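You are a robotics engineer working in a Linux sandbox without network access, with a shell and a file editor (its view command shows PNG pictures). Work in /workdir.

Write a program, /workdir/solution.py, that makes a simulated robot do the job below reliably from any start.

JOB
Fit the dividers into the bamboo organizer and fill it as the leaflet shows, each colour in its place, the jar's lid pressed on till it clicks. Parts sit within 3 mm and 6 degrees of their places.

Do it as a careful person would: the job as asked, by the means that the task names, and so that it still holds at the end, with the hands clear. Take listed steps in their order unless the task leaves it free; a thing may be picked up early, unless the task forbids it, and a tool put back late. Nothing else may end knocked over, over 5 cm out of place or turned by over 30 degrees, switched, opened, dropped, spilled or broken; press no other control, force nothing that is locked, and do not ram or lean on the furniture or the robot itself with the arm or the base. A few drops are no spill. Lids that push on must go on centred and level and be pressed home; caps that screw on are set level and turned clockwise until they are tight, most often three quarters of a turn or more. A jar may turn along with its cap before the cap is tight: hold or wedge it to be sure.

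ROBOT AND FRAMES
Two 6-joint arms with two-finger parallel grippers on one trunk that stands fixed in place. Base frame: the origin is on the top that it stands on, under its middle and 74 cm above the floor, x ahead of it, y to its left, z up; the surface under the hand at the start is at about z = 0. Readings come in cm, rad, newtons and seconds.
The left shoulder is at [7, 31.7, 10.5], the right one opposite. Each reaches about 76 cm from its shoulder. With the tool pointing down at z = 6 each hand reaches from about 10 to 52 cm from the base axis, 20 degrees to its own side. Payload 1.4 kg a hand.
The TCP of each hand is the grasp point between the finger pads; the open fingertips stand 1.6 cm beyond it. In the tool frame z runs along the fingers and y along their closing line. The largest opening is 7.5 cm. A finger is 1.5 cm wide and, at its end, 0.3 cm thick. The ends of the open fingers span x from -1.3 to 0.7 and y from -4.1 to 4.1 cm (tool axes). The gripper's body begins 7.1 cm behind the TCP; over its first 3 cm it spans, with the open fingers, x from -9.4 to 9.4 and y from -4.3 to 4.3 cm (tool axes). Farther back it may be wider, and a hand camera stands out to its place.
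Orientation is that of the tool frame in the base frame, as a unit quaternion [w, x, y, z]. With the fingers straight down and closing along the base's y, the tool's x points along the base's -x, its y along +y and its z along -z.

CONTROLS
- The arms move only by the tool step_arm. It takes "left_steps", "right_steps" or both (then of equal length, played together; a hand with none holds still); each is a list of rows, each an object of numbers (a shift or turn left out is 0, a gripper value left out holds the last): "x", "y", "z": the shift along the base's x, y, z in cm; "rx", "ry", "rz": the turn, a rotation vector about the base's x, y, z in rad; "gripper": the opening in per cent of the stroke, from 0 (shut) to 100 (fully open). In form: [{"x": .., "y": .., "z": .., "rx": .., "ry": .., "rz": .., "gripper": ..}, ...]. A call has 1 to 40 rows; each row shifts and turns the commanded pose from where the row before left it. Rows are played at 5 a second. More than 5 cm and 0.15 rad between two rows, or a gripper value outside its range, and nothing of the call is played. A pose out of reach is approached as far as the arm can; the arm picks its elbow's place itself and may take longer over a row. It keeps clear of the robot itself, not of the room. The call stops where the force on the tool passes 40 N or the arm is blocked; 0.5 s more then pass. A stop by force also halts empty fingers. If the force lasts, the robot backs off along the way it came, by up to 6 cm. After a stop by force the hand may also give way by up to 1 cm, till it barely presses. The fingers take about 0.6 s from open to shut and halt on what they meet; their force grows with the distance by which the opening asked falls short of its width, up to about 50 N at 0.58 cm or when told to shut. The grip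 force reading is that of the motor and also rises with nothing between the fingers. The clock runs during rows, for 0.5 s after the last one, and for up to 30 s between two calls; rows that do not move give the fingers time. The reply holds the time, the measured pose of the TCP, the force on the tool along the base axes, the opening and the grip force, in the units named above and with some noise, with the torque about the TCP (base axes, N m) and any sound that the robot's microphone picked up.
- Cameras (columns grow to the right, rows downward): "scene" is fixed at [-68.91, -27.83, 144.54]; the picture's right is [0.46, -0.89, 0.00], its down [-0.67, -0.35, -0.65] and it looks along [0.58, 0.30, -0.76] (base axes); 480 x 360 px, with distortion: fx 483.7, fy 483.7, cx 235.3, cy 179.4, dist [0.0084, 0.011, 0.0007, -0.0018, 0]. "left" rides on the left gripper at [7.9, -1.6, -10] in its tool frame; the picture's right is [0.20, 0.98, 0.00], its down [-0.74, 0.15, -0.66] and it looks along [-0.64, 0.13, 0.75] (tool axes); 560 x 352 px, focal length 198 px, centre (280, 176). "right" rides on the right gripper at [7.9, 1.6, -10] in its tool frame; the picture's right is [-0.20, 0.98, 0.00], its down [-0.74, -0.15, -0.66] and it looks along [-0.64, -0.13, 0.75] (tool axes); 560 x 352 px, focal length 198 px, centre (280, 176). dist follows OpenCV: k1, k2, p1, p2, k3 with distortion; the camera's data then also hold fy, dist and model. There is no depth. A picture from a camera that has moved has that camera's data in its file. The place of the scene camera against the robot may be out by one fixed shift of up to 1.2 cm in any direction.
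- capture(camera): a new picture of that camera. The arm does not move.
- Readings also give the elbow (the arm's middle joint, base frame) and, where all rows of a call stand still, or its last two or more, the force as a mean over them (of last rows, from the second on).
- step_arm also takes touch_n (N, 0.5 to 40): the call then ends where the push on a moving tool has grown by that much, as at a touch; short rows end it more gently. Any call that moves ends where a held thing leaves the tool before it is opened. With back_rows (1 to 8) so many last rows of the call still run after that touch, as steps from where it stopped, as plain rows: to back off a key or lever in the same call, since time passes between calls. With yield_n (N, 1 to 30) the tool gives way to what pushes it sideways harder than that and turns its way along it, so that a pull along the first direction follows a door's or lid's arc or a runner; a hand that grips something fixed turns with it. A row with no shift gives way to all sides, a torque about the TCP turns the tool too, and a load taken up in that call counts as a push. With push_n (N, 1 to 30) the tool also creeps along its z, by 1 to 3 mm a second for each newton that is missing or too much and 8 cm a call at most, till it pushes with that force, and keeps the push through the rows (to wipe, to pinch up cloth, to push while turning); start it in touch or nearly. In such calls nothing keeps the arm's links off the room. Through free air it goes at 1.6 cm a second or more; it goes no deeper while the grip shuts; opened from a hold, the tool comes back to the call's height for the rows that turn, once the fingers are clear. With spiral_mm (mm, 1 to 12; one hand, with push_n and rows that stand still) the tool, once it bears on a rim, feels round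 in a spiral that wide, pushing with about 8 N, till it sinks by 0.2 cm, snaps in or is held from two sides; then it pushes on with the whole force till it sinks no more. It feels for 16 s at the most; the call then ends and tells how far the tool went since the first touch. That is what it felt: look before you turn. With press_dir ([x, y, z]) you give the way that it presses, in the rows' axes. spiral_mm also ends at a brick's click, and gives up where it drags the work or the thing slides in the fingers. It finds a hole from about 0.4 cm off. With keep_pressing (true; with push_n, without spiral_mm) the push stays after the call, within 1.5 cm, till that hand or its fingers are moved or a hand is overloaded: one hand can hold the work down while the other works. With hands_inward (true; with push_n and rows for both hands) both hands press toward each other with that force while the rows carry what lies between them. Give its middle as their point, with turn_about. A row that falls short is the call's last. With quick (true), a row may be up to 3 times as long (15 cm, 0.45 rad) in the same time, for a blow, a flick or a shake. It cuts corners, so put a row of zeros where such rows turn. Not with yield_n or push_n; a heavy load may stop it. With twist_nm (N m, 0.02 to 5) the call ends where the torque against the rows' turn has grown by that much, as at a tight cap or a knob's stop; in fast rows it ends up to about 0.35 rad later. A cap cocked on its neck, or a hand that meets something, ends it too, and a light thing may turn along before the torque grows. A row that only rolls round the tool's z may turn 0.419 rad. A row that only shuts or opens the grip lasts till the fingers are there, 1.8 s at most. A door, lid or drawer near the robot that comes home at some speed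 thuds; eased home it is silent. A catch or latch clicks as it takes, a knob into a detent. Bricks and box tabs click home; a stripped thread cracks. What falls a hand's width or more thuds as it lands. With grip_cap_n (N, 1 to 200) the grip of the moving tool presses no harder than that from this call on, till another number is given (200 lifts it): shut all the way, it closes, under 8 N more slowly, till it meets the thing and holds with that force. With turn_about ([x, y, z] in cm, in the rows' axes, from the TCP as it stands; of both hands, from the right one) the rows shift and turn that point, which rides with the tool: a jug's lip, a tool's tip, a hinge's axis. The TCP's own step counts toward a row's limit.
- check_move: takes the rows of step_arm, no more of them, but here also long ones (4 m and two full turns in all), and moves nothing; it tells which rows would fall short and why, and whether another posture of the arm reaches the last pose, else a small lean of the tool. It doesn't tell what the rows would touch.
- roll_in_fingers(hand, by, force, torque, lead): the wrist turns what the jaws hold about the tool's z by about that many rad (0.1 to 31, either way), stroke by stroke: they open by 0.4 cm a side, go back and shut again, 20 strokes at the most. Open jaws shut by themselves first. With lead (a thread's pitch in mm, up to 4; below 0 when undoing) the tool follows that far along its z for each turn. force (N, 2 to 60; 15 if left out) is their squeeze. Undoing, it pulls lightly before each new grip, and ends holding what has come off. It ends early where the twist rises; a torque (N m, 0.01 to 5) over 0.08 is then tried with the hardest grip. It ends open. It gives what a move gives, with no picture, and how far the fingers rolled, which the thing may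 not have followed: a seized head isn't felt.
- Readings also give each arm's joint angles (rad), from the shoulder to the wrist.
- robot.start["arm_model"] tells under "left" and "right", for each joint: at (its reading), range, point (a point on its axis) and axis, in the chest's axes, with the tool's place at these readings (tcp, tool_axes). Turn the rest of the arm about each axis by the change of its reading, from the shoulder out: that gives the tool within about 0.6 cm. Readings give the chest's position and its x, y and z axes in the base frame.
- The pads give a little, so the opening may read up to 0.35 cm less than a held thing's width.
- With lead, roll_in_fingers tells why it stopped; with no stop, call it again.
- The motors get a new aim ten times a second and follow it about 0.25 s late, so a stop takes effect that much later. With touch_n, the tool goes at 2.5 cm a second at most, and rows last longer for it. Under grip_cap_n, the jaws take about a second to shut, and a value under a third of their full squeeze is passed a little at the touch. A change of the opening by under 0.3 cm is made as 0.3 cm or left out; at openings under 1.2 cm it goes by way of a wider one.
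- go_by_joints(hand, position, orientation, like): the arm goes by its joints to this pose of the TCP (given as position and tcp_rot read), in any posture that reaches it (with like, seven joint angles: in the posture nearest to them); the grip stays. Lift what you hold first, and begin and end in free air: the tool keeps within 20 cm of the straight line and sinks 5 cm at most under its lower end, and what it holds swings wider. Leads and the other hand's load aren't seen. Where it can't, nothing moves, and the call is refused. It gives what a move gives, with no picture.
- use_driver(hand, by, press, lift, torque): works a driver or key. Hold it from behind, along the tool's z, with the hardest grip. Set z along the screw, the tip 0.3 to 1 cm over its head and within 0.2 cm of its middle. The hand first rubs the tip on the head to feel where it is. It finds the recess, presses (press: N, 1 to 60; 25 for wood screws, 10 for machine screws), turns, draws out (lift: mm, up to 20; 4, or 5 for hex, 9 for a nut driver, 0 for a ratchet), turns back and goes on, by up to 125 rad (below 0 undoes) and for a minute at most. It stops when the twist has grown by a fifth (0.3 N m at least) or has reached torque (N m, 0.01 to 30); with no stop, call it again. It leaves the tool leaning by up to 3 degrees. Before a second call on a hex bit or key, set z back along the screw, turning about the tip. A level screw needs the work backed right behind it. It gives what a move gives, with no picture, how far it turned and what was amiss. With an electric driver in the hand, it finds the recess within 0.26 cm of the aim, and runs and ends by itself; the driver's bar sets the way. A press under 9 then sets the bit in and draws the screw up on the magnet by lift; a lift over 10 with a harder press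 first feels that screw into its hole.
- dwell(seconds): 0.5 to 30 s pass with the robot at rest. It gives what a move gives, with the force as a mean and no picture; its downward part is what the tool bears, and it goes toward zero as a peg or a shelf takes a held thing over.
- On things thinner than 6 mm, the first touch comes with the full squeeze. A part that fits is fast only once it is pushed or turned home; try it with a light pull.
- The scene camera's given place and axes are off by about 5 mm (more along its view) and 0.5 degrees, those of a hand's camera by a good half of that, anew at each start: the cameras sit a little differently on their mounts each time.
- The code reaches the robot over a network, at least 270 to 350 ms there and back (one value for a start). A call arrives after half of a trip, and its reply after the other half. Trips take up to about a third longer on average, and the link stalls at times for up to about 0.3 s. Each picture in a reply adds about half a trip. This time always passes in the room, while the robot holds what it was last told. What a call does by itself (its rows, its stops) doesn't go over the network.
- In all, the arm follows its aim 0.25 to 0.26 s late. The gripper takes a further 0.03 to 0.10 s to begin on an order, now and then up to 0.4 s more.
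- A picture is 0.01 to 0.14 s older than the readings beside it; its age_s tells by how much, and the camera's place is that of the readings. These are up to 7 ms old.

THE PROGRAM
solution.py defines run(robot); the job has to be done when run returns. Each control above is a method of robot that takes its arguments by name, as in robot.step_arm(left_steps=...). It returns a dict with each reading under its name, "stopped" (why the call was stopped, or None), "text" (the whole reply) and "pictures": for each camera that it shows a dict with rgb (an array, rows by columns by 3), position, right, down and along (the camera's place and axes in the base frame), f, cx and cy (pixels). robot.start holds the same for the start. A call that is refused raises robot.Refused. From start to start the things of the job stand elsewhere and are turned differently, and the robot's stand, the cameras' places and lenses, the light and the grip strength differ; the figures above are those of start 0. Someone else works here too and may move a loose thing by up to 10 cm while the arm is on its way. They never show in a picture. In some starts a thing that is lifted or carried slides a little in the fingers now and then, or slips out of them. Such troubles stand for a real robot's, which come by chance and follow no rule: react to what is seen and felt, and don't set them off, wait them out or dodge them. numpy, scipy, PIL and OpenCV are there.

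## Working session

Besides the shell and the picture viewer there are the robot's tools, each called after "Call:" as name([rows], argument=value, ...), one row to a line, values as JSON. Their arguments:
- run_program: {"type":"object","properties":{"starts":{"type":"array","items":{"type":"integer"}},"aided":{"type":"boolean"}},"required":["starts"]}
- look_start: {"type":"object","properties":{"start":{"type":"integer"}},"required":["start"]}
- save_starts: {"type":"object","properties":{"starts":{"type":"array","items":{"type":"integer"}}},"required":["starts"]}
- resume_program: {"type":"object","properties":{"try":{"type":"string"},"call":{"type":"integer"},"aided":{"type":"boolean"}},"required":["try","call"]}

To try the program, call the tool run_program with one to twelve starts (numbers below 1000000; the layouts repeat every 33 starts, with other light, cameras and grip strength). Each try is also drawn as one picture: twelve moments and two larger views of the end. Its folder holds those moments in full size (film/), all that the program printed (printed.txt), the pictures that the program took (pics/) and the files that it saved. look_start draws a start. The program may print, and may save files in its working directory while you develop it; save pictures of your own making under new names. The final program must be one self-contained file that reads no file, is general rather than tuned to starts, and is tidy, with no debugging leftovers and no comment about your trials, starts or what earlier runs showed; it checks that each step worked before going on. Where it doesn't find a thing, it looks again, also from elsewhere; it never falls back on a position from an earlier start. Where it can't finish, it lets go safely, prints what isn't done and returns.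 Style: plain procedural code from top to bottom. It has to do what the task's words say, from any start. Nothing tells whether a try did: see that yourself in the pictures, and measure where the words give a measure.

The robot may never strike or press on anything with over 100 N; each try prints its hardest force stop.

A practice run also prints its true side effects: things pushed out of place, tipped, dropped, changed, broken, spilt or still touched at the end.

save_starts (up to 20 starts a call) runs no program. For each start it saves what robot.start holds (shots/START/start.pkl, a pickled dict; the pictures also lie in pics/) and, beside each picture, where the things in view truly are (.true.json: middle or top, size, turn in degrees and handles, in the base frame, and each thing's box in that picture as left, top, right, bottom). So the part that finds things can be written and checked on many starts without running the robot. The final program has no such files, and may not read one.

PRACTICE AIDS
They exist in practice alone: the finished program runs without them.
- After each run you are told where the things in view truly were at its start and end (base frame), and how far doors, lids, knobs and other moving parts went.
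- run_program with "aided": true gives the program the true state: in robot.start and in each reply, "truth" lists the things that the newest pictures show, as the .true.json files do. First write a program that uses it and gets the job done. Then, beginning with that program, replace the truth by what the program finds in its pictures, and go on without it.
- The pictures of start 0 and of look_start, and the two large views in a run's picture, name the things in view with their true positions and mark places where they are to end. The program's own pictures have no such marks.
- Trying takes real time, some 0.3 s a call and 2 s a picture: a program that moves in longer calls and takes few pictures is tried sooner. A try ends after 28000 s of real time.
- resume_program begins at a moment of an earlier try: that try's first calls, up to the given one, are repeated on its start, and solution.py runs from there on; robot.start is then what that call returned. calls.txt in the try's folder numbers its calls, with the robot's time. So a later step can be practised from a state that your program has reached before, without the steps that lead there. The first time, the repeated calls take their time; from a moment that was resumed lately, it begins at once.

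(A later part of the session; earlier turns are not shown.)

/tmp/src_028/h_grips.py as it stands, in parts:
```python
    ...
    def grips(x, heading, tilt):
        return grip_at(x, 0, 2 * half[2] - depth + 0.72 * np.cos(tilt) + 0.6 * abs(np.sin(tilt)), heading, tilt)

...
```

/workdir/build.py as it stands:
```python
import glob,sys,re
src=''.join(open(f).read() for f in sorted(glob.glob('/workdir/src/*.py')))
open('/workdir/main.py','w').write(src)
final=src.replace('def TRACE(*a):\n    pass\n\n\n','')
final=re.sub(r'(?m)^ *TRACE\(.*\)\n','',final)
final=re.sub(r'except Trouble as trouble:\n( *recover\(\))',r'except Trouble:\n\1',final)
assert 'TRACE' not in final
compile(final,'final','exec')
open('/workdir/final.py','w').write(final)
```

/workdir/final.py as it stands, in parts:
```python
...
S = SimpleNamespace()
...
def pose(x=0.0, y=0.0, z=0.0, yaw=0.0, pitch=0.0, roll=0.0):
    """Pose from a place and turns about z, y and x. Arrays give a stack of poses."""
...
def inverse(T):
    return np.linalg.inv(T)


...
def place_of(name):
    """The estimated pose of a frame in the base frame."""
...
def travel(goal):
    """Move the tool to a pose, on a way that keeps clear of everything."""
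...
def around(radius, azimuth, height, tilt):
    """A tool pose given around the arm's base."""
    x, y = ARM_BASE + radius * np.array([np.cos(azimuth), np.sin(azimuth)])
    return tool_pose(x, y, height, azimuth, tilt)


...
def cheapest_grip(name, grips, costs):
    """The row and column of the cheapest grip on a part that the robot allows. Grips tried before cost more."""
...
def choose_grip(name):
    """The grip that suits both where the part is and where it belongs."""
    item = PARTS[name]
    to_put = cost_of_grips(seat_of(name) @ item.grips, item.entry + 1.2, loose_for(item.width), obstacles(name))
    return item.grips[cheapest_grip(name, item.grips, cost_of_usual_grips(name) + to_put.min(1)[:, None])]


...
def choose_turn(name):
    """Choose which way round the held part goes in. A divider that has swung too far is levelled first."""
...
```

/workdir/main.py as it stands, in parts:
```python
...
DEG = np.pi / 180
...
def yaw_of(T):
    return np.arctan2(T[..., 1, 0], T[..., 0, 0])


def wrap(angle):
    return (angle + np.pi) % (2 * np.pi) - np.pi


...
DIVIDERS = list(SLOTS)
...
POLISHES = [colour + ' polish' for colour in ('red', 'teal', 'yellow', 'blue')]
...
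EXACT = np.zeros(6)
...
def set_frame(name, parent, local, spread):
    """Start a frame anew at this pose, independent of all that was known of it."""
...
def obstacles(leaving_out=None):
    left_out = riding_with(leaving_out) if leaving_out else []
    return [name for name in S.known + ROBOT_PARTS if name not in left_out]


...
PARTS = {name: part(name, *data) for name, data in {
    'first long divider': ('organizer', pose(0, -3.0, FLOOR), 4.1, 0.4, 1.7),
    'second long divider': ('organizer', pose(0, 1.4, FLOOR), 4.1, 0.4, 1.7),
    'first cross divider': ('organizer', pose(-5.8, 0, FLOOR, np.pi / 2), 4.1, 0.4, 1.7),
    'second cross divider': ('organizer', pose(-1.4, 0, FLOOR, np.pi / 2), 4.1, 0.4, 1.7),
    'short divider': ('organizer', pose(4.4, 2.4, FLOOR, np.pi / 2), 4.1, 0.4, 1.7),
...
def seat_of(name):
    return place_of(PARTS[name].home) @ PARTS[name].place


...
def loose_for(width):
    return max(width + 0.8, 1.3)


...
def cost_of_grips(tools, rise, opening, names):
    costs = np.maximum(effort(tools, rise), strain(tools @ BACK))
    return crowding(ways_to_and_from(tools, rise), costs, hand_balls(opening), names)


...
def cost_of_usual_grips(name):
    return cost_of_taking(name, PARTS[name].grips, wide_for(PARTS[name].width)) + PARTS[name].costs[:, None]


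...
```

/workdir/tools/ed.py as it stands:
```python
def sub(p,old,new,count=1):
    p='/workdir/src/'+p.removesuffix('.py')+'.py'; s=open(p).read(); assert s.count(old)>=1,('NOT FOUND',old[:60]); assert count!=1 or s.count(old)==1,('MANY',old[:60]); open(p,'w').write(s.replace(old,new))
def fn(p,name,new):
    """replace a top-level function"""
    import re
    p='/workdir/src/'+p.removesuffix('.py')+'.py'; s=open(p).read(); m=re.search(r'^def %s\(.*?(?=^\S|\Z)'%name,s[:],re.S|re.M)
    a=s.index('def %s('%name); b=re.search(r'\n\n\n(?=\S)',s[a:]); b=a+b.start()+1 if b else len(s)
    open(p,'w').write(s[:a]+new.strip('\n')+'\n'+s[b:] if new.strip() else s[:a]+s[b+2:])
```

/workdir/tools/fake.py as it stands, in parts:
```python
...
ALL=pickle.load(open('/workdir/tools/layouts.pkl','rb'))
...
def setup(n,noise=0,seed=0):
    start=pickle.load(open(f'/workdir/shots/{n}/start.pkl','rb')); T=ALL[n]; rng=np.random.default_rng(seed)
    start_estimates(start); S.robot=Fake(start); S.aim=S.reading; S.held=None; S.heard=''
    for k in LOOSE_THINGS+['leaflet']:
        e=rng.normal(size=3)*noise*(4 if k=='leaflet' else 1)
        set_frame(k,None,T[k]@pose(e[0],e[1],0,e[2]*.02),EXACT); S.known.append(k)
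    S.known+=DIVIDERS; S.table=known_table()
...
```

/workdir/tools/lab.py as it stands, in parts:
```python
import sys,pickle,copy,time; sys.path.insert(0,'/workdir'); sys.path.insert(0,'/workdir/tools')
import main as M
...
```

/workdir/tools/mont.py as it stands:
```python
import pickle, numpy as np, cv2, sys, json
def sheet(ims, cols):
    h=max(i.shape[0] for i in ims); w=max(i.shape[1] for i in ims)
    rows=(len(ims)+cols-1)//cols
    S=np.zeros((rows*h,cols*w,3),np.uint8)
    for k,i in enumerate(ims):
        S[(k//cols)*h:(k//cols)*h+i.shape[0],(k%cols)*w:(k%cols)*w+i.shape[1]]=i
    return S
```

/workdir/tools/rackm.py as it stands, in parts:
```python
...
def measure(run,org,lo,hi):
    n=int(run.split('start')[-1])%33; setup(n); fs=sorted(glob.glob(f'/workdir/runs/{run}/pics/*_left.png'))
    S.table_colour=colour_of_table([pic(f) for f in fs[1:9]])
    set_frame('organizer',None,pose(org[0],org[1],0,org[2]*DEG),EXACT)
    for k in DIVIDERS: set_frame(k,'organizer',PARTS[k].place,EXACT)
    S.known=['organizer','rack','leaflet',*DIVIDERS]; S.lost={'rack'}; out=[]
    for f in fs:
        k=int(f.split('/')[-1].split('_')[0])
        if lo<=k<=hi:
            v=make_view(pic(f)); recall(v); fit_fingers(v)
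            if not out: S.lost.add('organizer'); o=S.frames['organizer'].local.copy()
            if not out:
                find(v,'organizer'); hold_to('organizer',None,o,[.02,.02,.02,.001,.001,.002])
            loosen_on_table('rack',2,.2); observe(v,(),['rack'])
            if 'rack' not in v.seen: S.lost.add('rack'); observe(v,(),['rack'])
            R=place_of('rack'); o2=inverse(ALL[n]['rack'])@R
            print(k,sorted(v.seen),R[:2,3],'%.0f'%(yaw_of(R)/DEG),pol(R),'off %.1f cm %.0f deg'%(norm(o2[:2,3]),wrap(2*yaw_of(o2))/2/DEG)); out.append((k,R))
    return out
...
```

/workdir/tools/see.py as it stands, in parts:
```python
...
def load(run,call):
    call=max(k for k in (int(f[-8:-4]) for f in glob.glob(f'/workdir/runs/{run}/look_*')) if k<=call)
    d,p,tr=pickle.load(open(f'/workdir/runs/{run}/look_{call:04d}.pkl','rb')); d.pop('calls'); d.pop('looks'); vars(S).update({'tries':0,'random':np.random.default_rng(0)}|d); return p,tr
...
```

View /workdir/v/a.png

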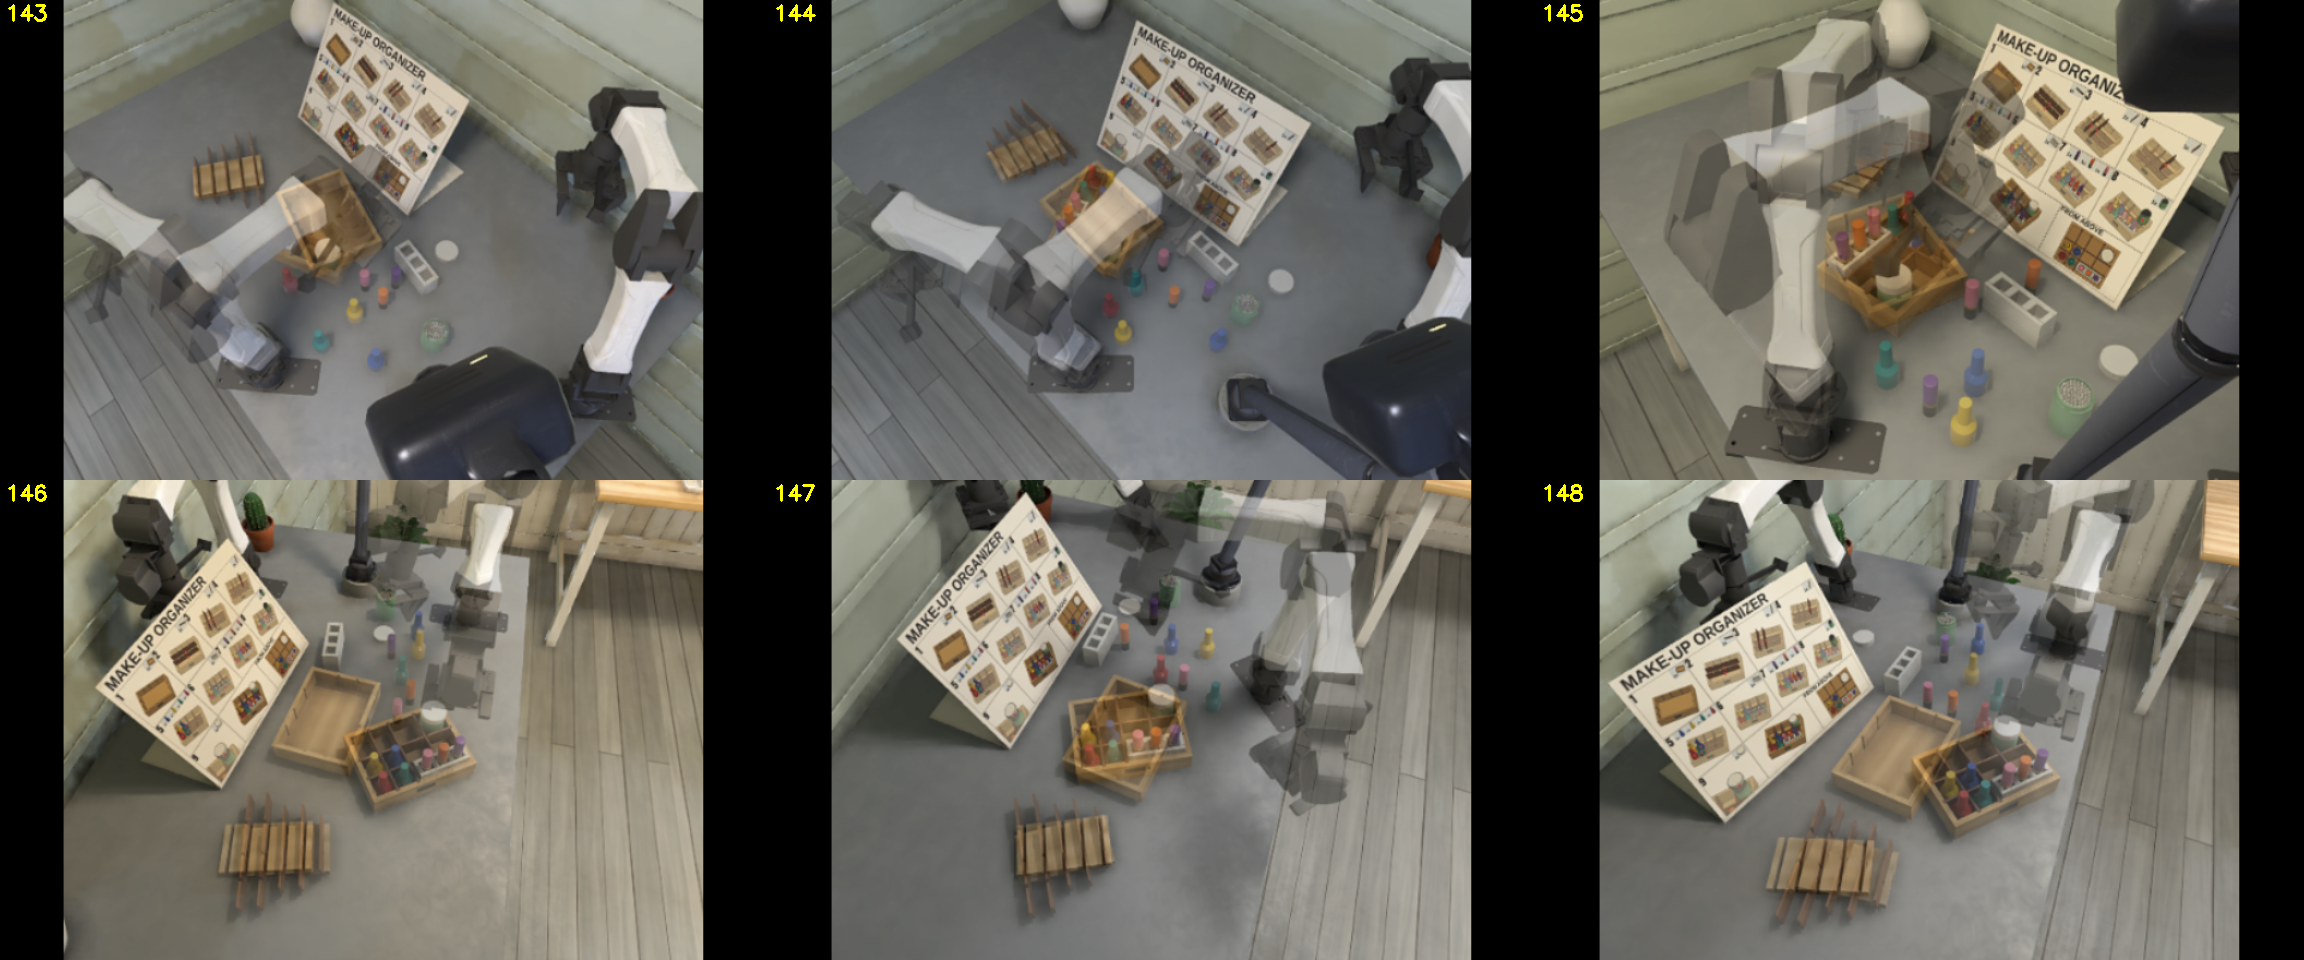

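View /workdir/runs/053_start145/film.png

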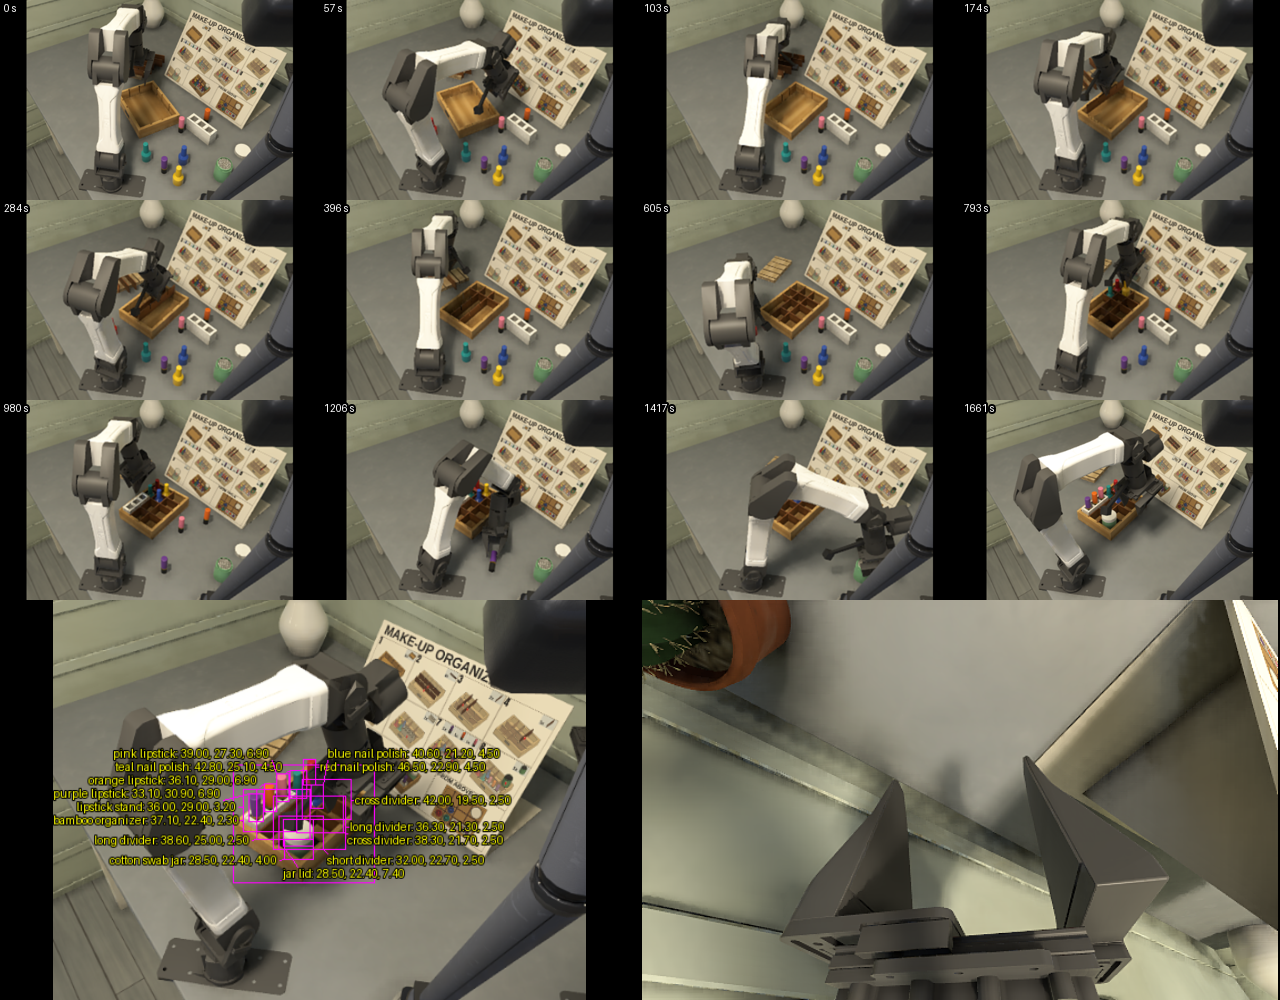

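```bash
cd /workdir; python3 - <<'E'
import json,glob
f=sorted(glob.glob('shots/13/pics/*.true.json'))
for g in f[:1]+f[-1:]:
    d=json.load(open(g)); L=d if isinstance(d,list) else d.get('things',d)
    for t in L:
        if 'stand' in str(t.get('name')): print(g,t)
E
grep -n "stand" src/b_shapes.py; sed -n 1,140p src/i_put.py
```

```text
shots/13/pics/000_left.true.json {'name': 'lipstick stand', 'centre': [29.3, 4.0, 2.7], 'size': [10.8, 3.6, 5.4], 'yaw': -130.0, 'tilt': 0, 'foot_top_z': [0.0, 5.4]}
shots/13/pics/000_scene.true.json {'name': 'lipstick stand', 'centre': [29.3, 4.0, 2.7], 'size': [10.8, 3.6, 5.4], 'yaw': -130.0, 'tilt': 0, 'foot_top_z': [0.0, 5.4], 'box': [235, 219, 276, 255]}
75:def stand_shape():
137:LOOSE_IN_CELLS = [*POLISHES, 'stand', 'jar']
147:    'stand': stand_shape(),


# ---------------------------------------------------------------- putting parts in

# A divider's stance is the depth of its leading end under the rim, that of its other end, and its shift forward.
# Its way into the grooves lists stances, each with the rows that lead to it and the sideways sweeps of the two ends.
LONG_WAY_IN = [((0.7, -0.8, -0.6), 4, (0, 0)),
               ((0.75, -0.6, 0.1), 3, (0, 0)),
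               ((0.8, -0.5, 0.55), 24, (0.55, 0.55)),
               ((0.8, 0.2, 0.5), 5, (0, 0)),
               ((0.9, 0.6, 0.45), 20, (0, 0.55))]
CROSS_WAY_IN = [((0.6, -0.8, -0.15), 4, (0, 0)),
                ((0.65, -0.6, 0.25), 3, (0, 0)),
                ((0.8, 0.45, 0.45), 10, (0, 0.15))]
# Offsets from the seat at which a part is tried, one after the other.
SEAT_OFFSETS = pose([0, -0.1, 0.1, 0.2, -0.2], [0, 0.1, -0.12, 0.2, -0.2])


def tool_over_seat(name, offset):
    """The tool's pose that holds the part at this offset from its seat."""
    return seat_of(name) @ offset @ S.turn @ relative('hand', name)


def off_seat(name):
    """The part's shift and turn away from its seat, along the seat's axes."""
    offsets = inverse(seat_of(name)) @ place_of(name) @ inverse(PARTS[name].turns)
    offset = to_twist(offsets[np.trace(offsets, axis1=1, axis2=2).argmax()])
    return offset * [1, 1, 1, 1, 1, len(PARTS[name].turns) <= 2]


def turn_on_seat(name):
    return pose(yaw=yaw_of(inverse(seat_of(name)) @ place_of(name)))


def forward(name):
    """Which way along its x a divider's leading end lies."""
    return -1 if name in LONG_DIVIDERS else 1


def hovering(name):
    return np.array([-0.35, -1.75, -0.6 if name in LONG_DIVIDERS else -0.19])


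def slanted(name, stances):
    """A divider's offsets from its seat in these stances."""
    leading, other, shift = stances.T
    return pose(forward(name) * shift, 0, PARTS[name].entry - (leading + other) / 2,
                pitch=forward(name) * (leading - other) / (2 * SHAPES[name].half[0]))


def stance_of(name):
    along, _, height, _, pitch, _ = off_seat(name)
    depth, slant = PARTS[name].entry - height, forward(name) * pitch * SHAPES[name].half[0]
    return np.array([depth + slant, depth - slant, forward(name) * along])


def wiggle(rows, size):
    """Offsets that sweep to and fro: lengthwise, crosswise and about the upright axis."""
    phase = S.random.uniform(0, 100) + np.arange(rows)
    size = size * np.minimum(1, np.arange(rows)[::-1] / 2)
    return pose(size * np.sin(0.8 * phase), size * np.sin(1.13 * phase), 0, 0.08 * size * np.sin(0.61 * phase))


def choose_turn(name):
    """Choose which way round the held part goes in. A divider that has swung too far is levelled first."""
    item = PARTS[name]
    tools = seat_of(name) @ item.turns @ relative('hand', name)
    costs = cost_of_grips(tools, item.entry + 1.2, loose_for(item.width), obstacles(name))
    if costs.min() > 8 and name in DIVIDERS and norm(difference(S.grip, relative('hand', name))[3:]) > 4 * DEG:
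        level(name)
        tools = seat_of(name) @ item.turns @ relative('hand', name)
        costs = cost_of_grips(tools, item.entry + 1.2, loose_for(item.width), obstacles(name))
    if not np.isfinite(costs.min()):
        gaps = clearance(tools, hand_balls(S.opening), obstacles(name))
        costs = np.where(gaps > -0.15, effort(tools, item.entry + 1.2) - 10 * gaps, np.inf)
    if not np.isfinite(costs.min()):
        raise NoWay(f'the {name} cannot be put in as it is held')
    S.turn = item.turns[(costs + 0.02 * apart(place_of('hand'), tools)).argmin()]


def line_up(name, offset):
    """Bring the held part to just over its way in, guided by the camera."""
    item = PARTS[name]
    start = offset @ (slanted(name, hovering(name)) if name in DIVIDERS else pose(z=item.entry + 0.3))
    for height, tolerance in ((0.3, 0.2), (0, 0.1), (0, 0.07)):
        look(item.home)
        goal = tool_over_seat(name, raised(start, height))
        if S.lost & {name, item.home, 'organizer'} or apart(place_of('hand'), goal) > 4:
            raise Trouble(f'the {name} or its place has moved')
        settle(goal, tolerance)
    TRACE('over', name, off_seat(name), None)


def take_stance(name, offset, stance, rows, sweeps=(0, 0)):
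    """Lead a divider to a stance, while its two ends sweep sideways, at first against the offset."""
    shares, side = np.arange(1, rows + 1) / rows, -1 if offset[1, 3] > 0 else 1
    leading, other = np.outer(sweeps, side * np.sin(2 * np.pi * round(rows / 10) * shares))
    offsets = (offset @ slanted(name, S.stance + shares[:, None] * (stance - S.stance)) @
               pose(y=(leading + other) / 2, yaw=forward(name) * (leading - other) / (2 * SHAPES[name].half[0])))
    play(list(pose(*S.trail) @ reading_for(tool_over_seat(name, offsets))))
    S.stance = np.array(stance)
    TRACE('start', name, off_seat(name), np.r_[stance_of(name), S.reply['left_contact_force']])


def start_in_grooves(name, offset):
    """Lower one end of a divider into its groove, push it home and let the other follow. Tells if it did.

    If an end catches, the next try starts that much farther from it.
    """
    S.stance, S.trail = hovering(name), difference(S.reading, S.aim)[:3]
    for depth in (0.2, 0.33, 0.46):
        take_stance(name, offset, hovering(name) + [depth, depth, 0], 1)
        S.trail[:2] = difference(S.reading, S.aim)[:2]
    for stance, rows, sweeps in LONG_WAY_IN if name in LONG_DIVIDERS else CROSS_WAY_IN:
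        take_stance(name, offset, stance, rows, sweeps)
    if stance_of(name)[:2].sum() < 0.5 and push() > 3:
        S.lead = max(S.lead - 0.14, -0.35)
        return False
    take_stance(name, offset, (1.3, 1.35, 0.4), 8, (0, 0.3))
    # The organizer slides along with the divider, and an end that catches turns it in the fingers.
    loosen_on_table('organizer', 0.25, 0.015)
    loosen(name, [0.05, 0.005, 0.05, 0.001, 0.07, 0.001], relative('hand', name) @ PADS)
    look('organizer')
    TRACE('started', name, off_seat(name), stance_of(name))
    leading, other, _ = stance_of(name)
    if min(leading, other) < 0.36:
        S.lead = np.clip(S.lead + (0.08 if leading > other else -0.14), -0.35, 0.25)
        return False
    in_grooves = PARTS[name].place @ pose(0.05 * forward(name), 0, off_seat(name)[2])
    hold_to(name, 'organizer', in_grooves, [0.1, 0.1, 9, 9, 9, 0.01])
    return True


def push():
    return S.reply['left_contact_force'][2]


def lower(name, offset, bottom):
    """Lower the part with a light push, wiggling it where it catches. Tells if it got down."""
    aim = height = lowest = off_seat(name)[2]
```

```bash
cd /workdir/tools; cat > /tmp/st.py <<'E'
import sys; sys.path.insert(0,'/workdir/tools')
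from lab import *
import glob,json
# close views of the stand from all round: runs where it went in either way
ims=[]
for run,org in (('053_start145',(36.0,29.0,149)),('053_start147',(34.8,33.6,163))):
    c=[]
    for f in sorted(glob.glob(f'/workdir/runs/{run}/pics/*_left.png'),key=lambda f:int(f.split('/')[-1].split('_')[0])):
        c.append(f)
    n=len(c)
    for f in c[int(.52*n):int(.66*n):3][:10]:
        im=cv2.imread(f); cv2.putText(im,run[-3:]+' '+f.split('/')[-1][:4],(5,20),0,.6,(0,255,255),2); ims.append(im)
cv2.imwrite('/workdir/v/a.png',sheet(ims,4))
E
python3 /tmp/st.py
```

```text
(no output)
```

View /workdir/v/a.png

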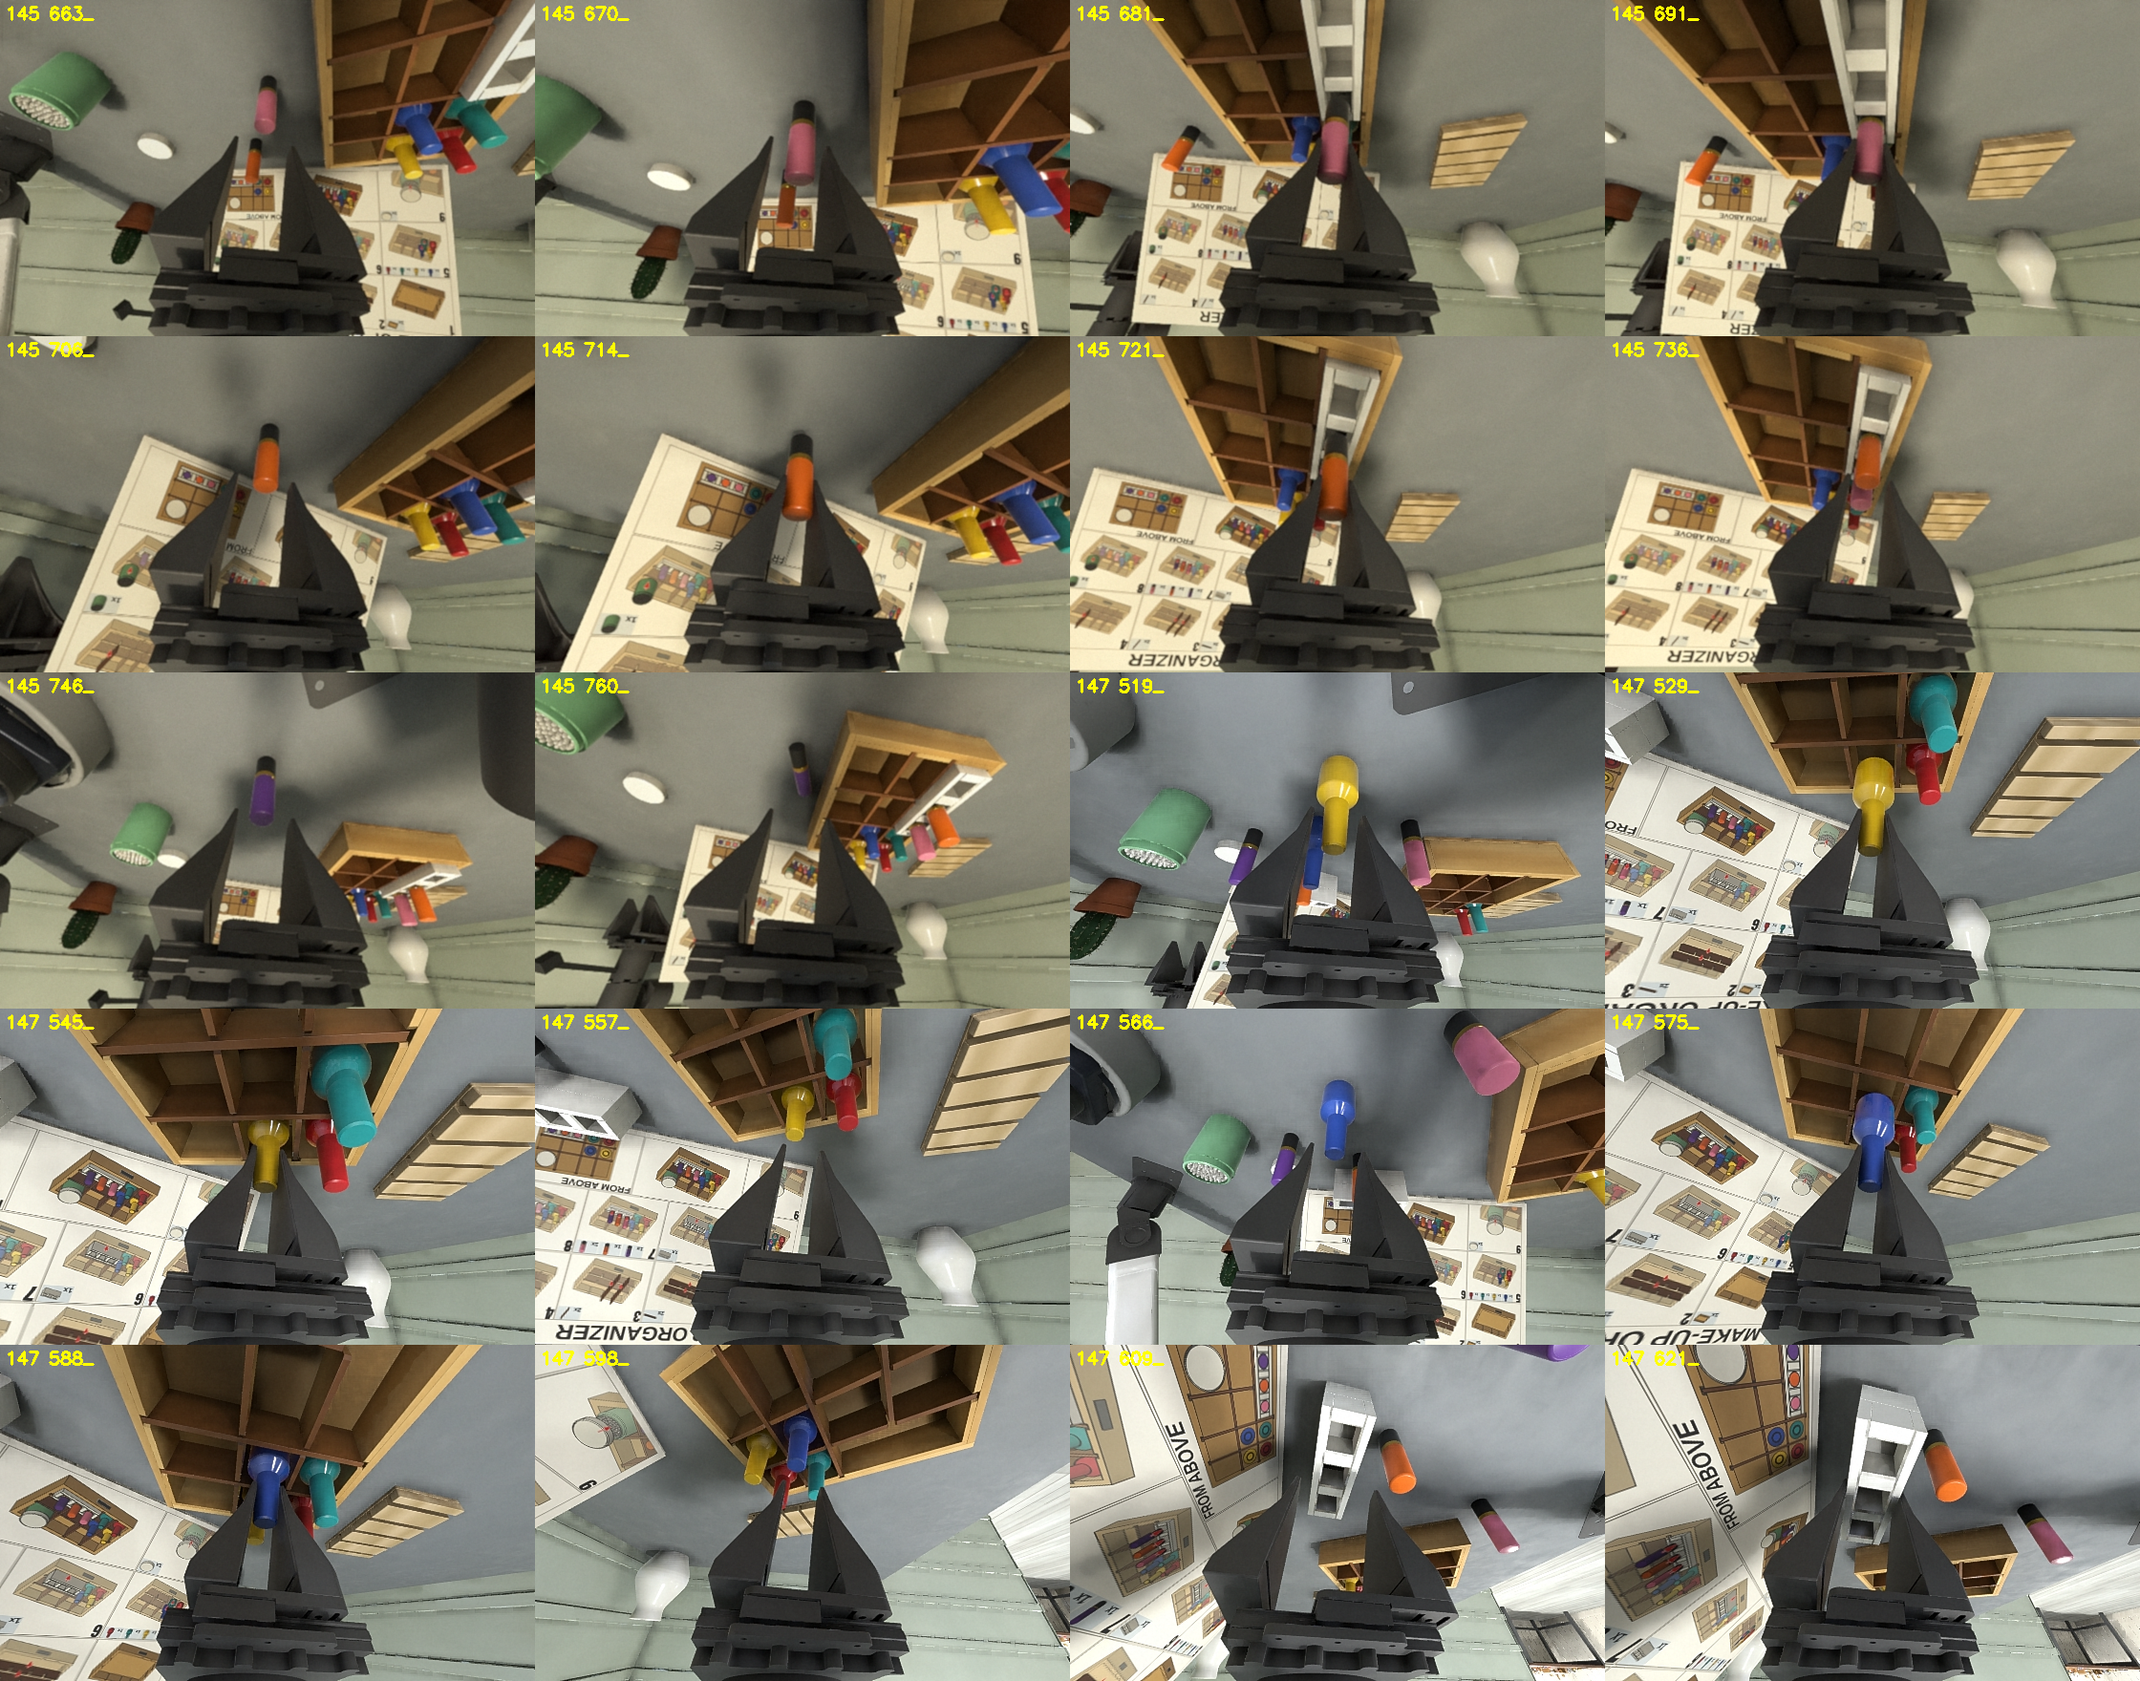

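```bash
cd /workdir/tools; export OMP_NUM_THREADS=1 OPENBLAS_NUM_THREADS=1; cat > x_flip.py <<'E'
from fake import *
A2=pickle.load(open('arranged2.pkl','rb')); A3=pickle.load(open('arranged3.pkl','rb'))
cases=[(n,A2[n]) for n in range(33)]+[(n,ar) for n,st,ar in A3]
print([int(wrap(yaw_of(ALL[n]['stand'])-yaw_of(ALL[n]['organizer']))/DEG) for n in range(33)])
out={}
for n,ar in cases:
    setup(n)
    for k in ar:
        if k not in DIVIDERS and k!='rack': set_frame(k,None,ar[k],EXACT)
    for k in DIVIDERS+POLISHES: set_frame(k,'organizer',PARTS[k].place,EXACT)
    it=PARTS['stand']; put=cost_of_grips(seat_of('stand')@it.grips,it.entry+1.2,loose_for(it.width),obstacles('stand')); take=cost_of_usual_grips('stand')
    same=(take+put); flip=(take+put[:,::-1]); i=np.unravel_index(same.argmin(),same.shape)
    out.setdefault(n,[]).append('%.1f/%.1f(c%d)'%(same.min(),flip.min(),i[1]))
for n in out: print(n,*out[n])
E
python3 x_flip.py
```

```text
[9, 11, 0, -15, 11, -13, 0, 6, -31, -15, 13, 8, 0, 15, 13, 4, 0, 0, 1, -1, -13, 36, 29, 45, -28, 24, -12, 15, -13, 0, -6, -4, 4]
0 4.1/3.8(c1)
1 3.2/3.1(c1)
2 4.2/inf(c1) 5.9/inf(c1) 3.3/6.3(c1) 3.3/5.3(c1) 5.5/8.8(c1)
3 3.4/inf(c1) 3.4/inf(c1) 3.3/inf(c1) 3.2/inf(c1) 3.3/inf(c1)
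4 3.1/9.2(c1) 3.1/inf(c1) 3.1/8.8(c1) 3.1/inf(c1) 3.1/inf(c1)
5 3.1/inf(c1) 4.1/8.0(c1) 3.1/inf(c1) 3.1/inf(c1) 3.1/inf(c1)
6 3.3/3.3(c1)
7 3.4/3.4(c1)
8 5.9/inf(c1) 4.8/inf(c1) 5.1/inf(c1) 4.7/inf(c1) 5.0/inf(c1)
9 2.9/3.2(c1)
10 3.2/7.4(c1) 3.2/6.8(c1) 3.2/6.3(c1) 3.2/6.8(c1) 3.2/6.7(c1)
11 3.4/3.4(c1)
12 3.0/3.0(c1)
13 3.1/3.0(c1) 3.1/3.0(c1) 3.3/3.0(c1) 3.7/3.2(c1) 3.1/3.0(c1)
14 4.3/6.7(c1) 3.8/inf(c1) 3.6/inf(c1) 3.8/inf(c1) 4.7/inf(c1)
15 3.2/3.5(c1) 3.2/3.2(c1) 3.5/3.9(c1) 4.6/5.1(c1) 3.5/4.7(c1)
16 3.9/6.1(c1) 3.7/inf(c1) 3.3/inf(c1) 3.2/inf(c1) 3.9/6.0(c1)
17 3.2/3.0(c1)
18 3.6/3.5(c1)
19 5.1/inf(c1) 4.1/inf(c1) 5.7/inf(c1) 4.9/inf(c1) 4.2/inf(c1)
20 3.0/3.3(c1)
21 inf/3.1(c0)
22 3.4/5.1(c1) 3.9/8.6(c1) 4.0/7.0(c1) 4.1/8.7(c1) 4.1/inf(c1)
23 7.8/2.9(c1)
24 3.0/3.1(c1)
25 3.2/3.0(c1)
26 3.0/3.1(c1)
27 3.0/3.0(c1) 3.0/3.0(c1) 3.0/3.0(c1) 3.1/3.0(c1)
28 3.1/3.4(c1)
29 3.0/2.9(c1)
30 3.1/3.2(c1)
31 3.1/3.2(c1)
32 4.2/3.7(c1) 4.2/3.8(c1) 4.0/3.6(c1) 4.4/3.9(c1)
```

```bash
cd /workdir; export OMP_NUM_THREADS=1 OPENBLAS_NUM_THREADS=1; python3 - <<'E'
import sys; sys.path.insert(0,'tools')
from ed import *
sub('h_grips','''    return item.grips[cheapest_grip(name, item.grips, cost_of_usual_grips(name) + to_put.min(1)[:, None])]
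''','''    costs = cost_of_usual_grips(name) + to_put.min(1)[:, None]
    if name == 'stand':
        # Where it is no harder, the stand keeps the way round that it had beside the organizer.
        tools = inverse(S.stood.get('organizer', place_of('organizer'))) @ place_of(name) @ item.grips
        costs += 2 * (tools[..., 0, 0] < 0)
    return item.grips[cheapest_grip(name, item.grips, costs)]
''')
E
python3 build.py; cd tools; cat > /tmp/fl.py <<'E'
import sys; sys.path.insert(0,'/workdir/tools')
from fake import *
A2=pickle.load(open('arranged2.pkl','rb')); out=[]
for n in range(33):
  for half in (0,np.pi):
    setup(n); ar=A2[n]; travel(around(27,0,17,.4)); S.stood={'organizer':ALL[n]['organizer']}
    for k in ar:
        if k not in DIVIDERS and k!='rack': set_frame(k,None,ar[k],EXACT)
    set_frame('stand',None,ar['stand']@pose(yaw=half),EXACT)
    for k in DIVIDERS+POLISHES: set_frame(k,'organizer',PARTS[k].place,EXACT)
    g=choose_grip('stand'); set_frame('stand','hand',inverse(g),EXACT); choose_turn('stand')
    if (S.turn@pose(yaw=half))[0,0]<0: out.append(n)
print('flipped',out)
E
python3 /tmp/fl.py; cd ..; awk 'length>120' final.py; diff final.py final_053.py
```

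```text
flipped [21, 21, 23, 23]
1476,1481c1476
<     costs = cost_of_usual_grips(name) + to_put.min(1)[:, None]
<     if name == 'stand':
<         # Where it is no harder, the stand keeps the way round that it had beside the organizer.
<         tools = inverse(S.stood.get('organizer', place_of('organizer'))) @ place_of(name) @ item.grips
<         costs += 2 * (tools[..., 0, 0] < 0)
<     return item.grips[cheapest_grip(name, item.grips, costs)]
---
>     return item.grips[cheapest_grip(name, item.grips, cost_of_usual_grips(name) + to_put.min(1)[:, None])]
```

```bash
cd /workdir; cp final.py solution.py; cp final.py final_054.py; rm -rf /tmp/src_054; cp -r src /tmp/src_054
```

```text
(no output)
```

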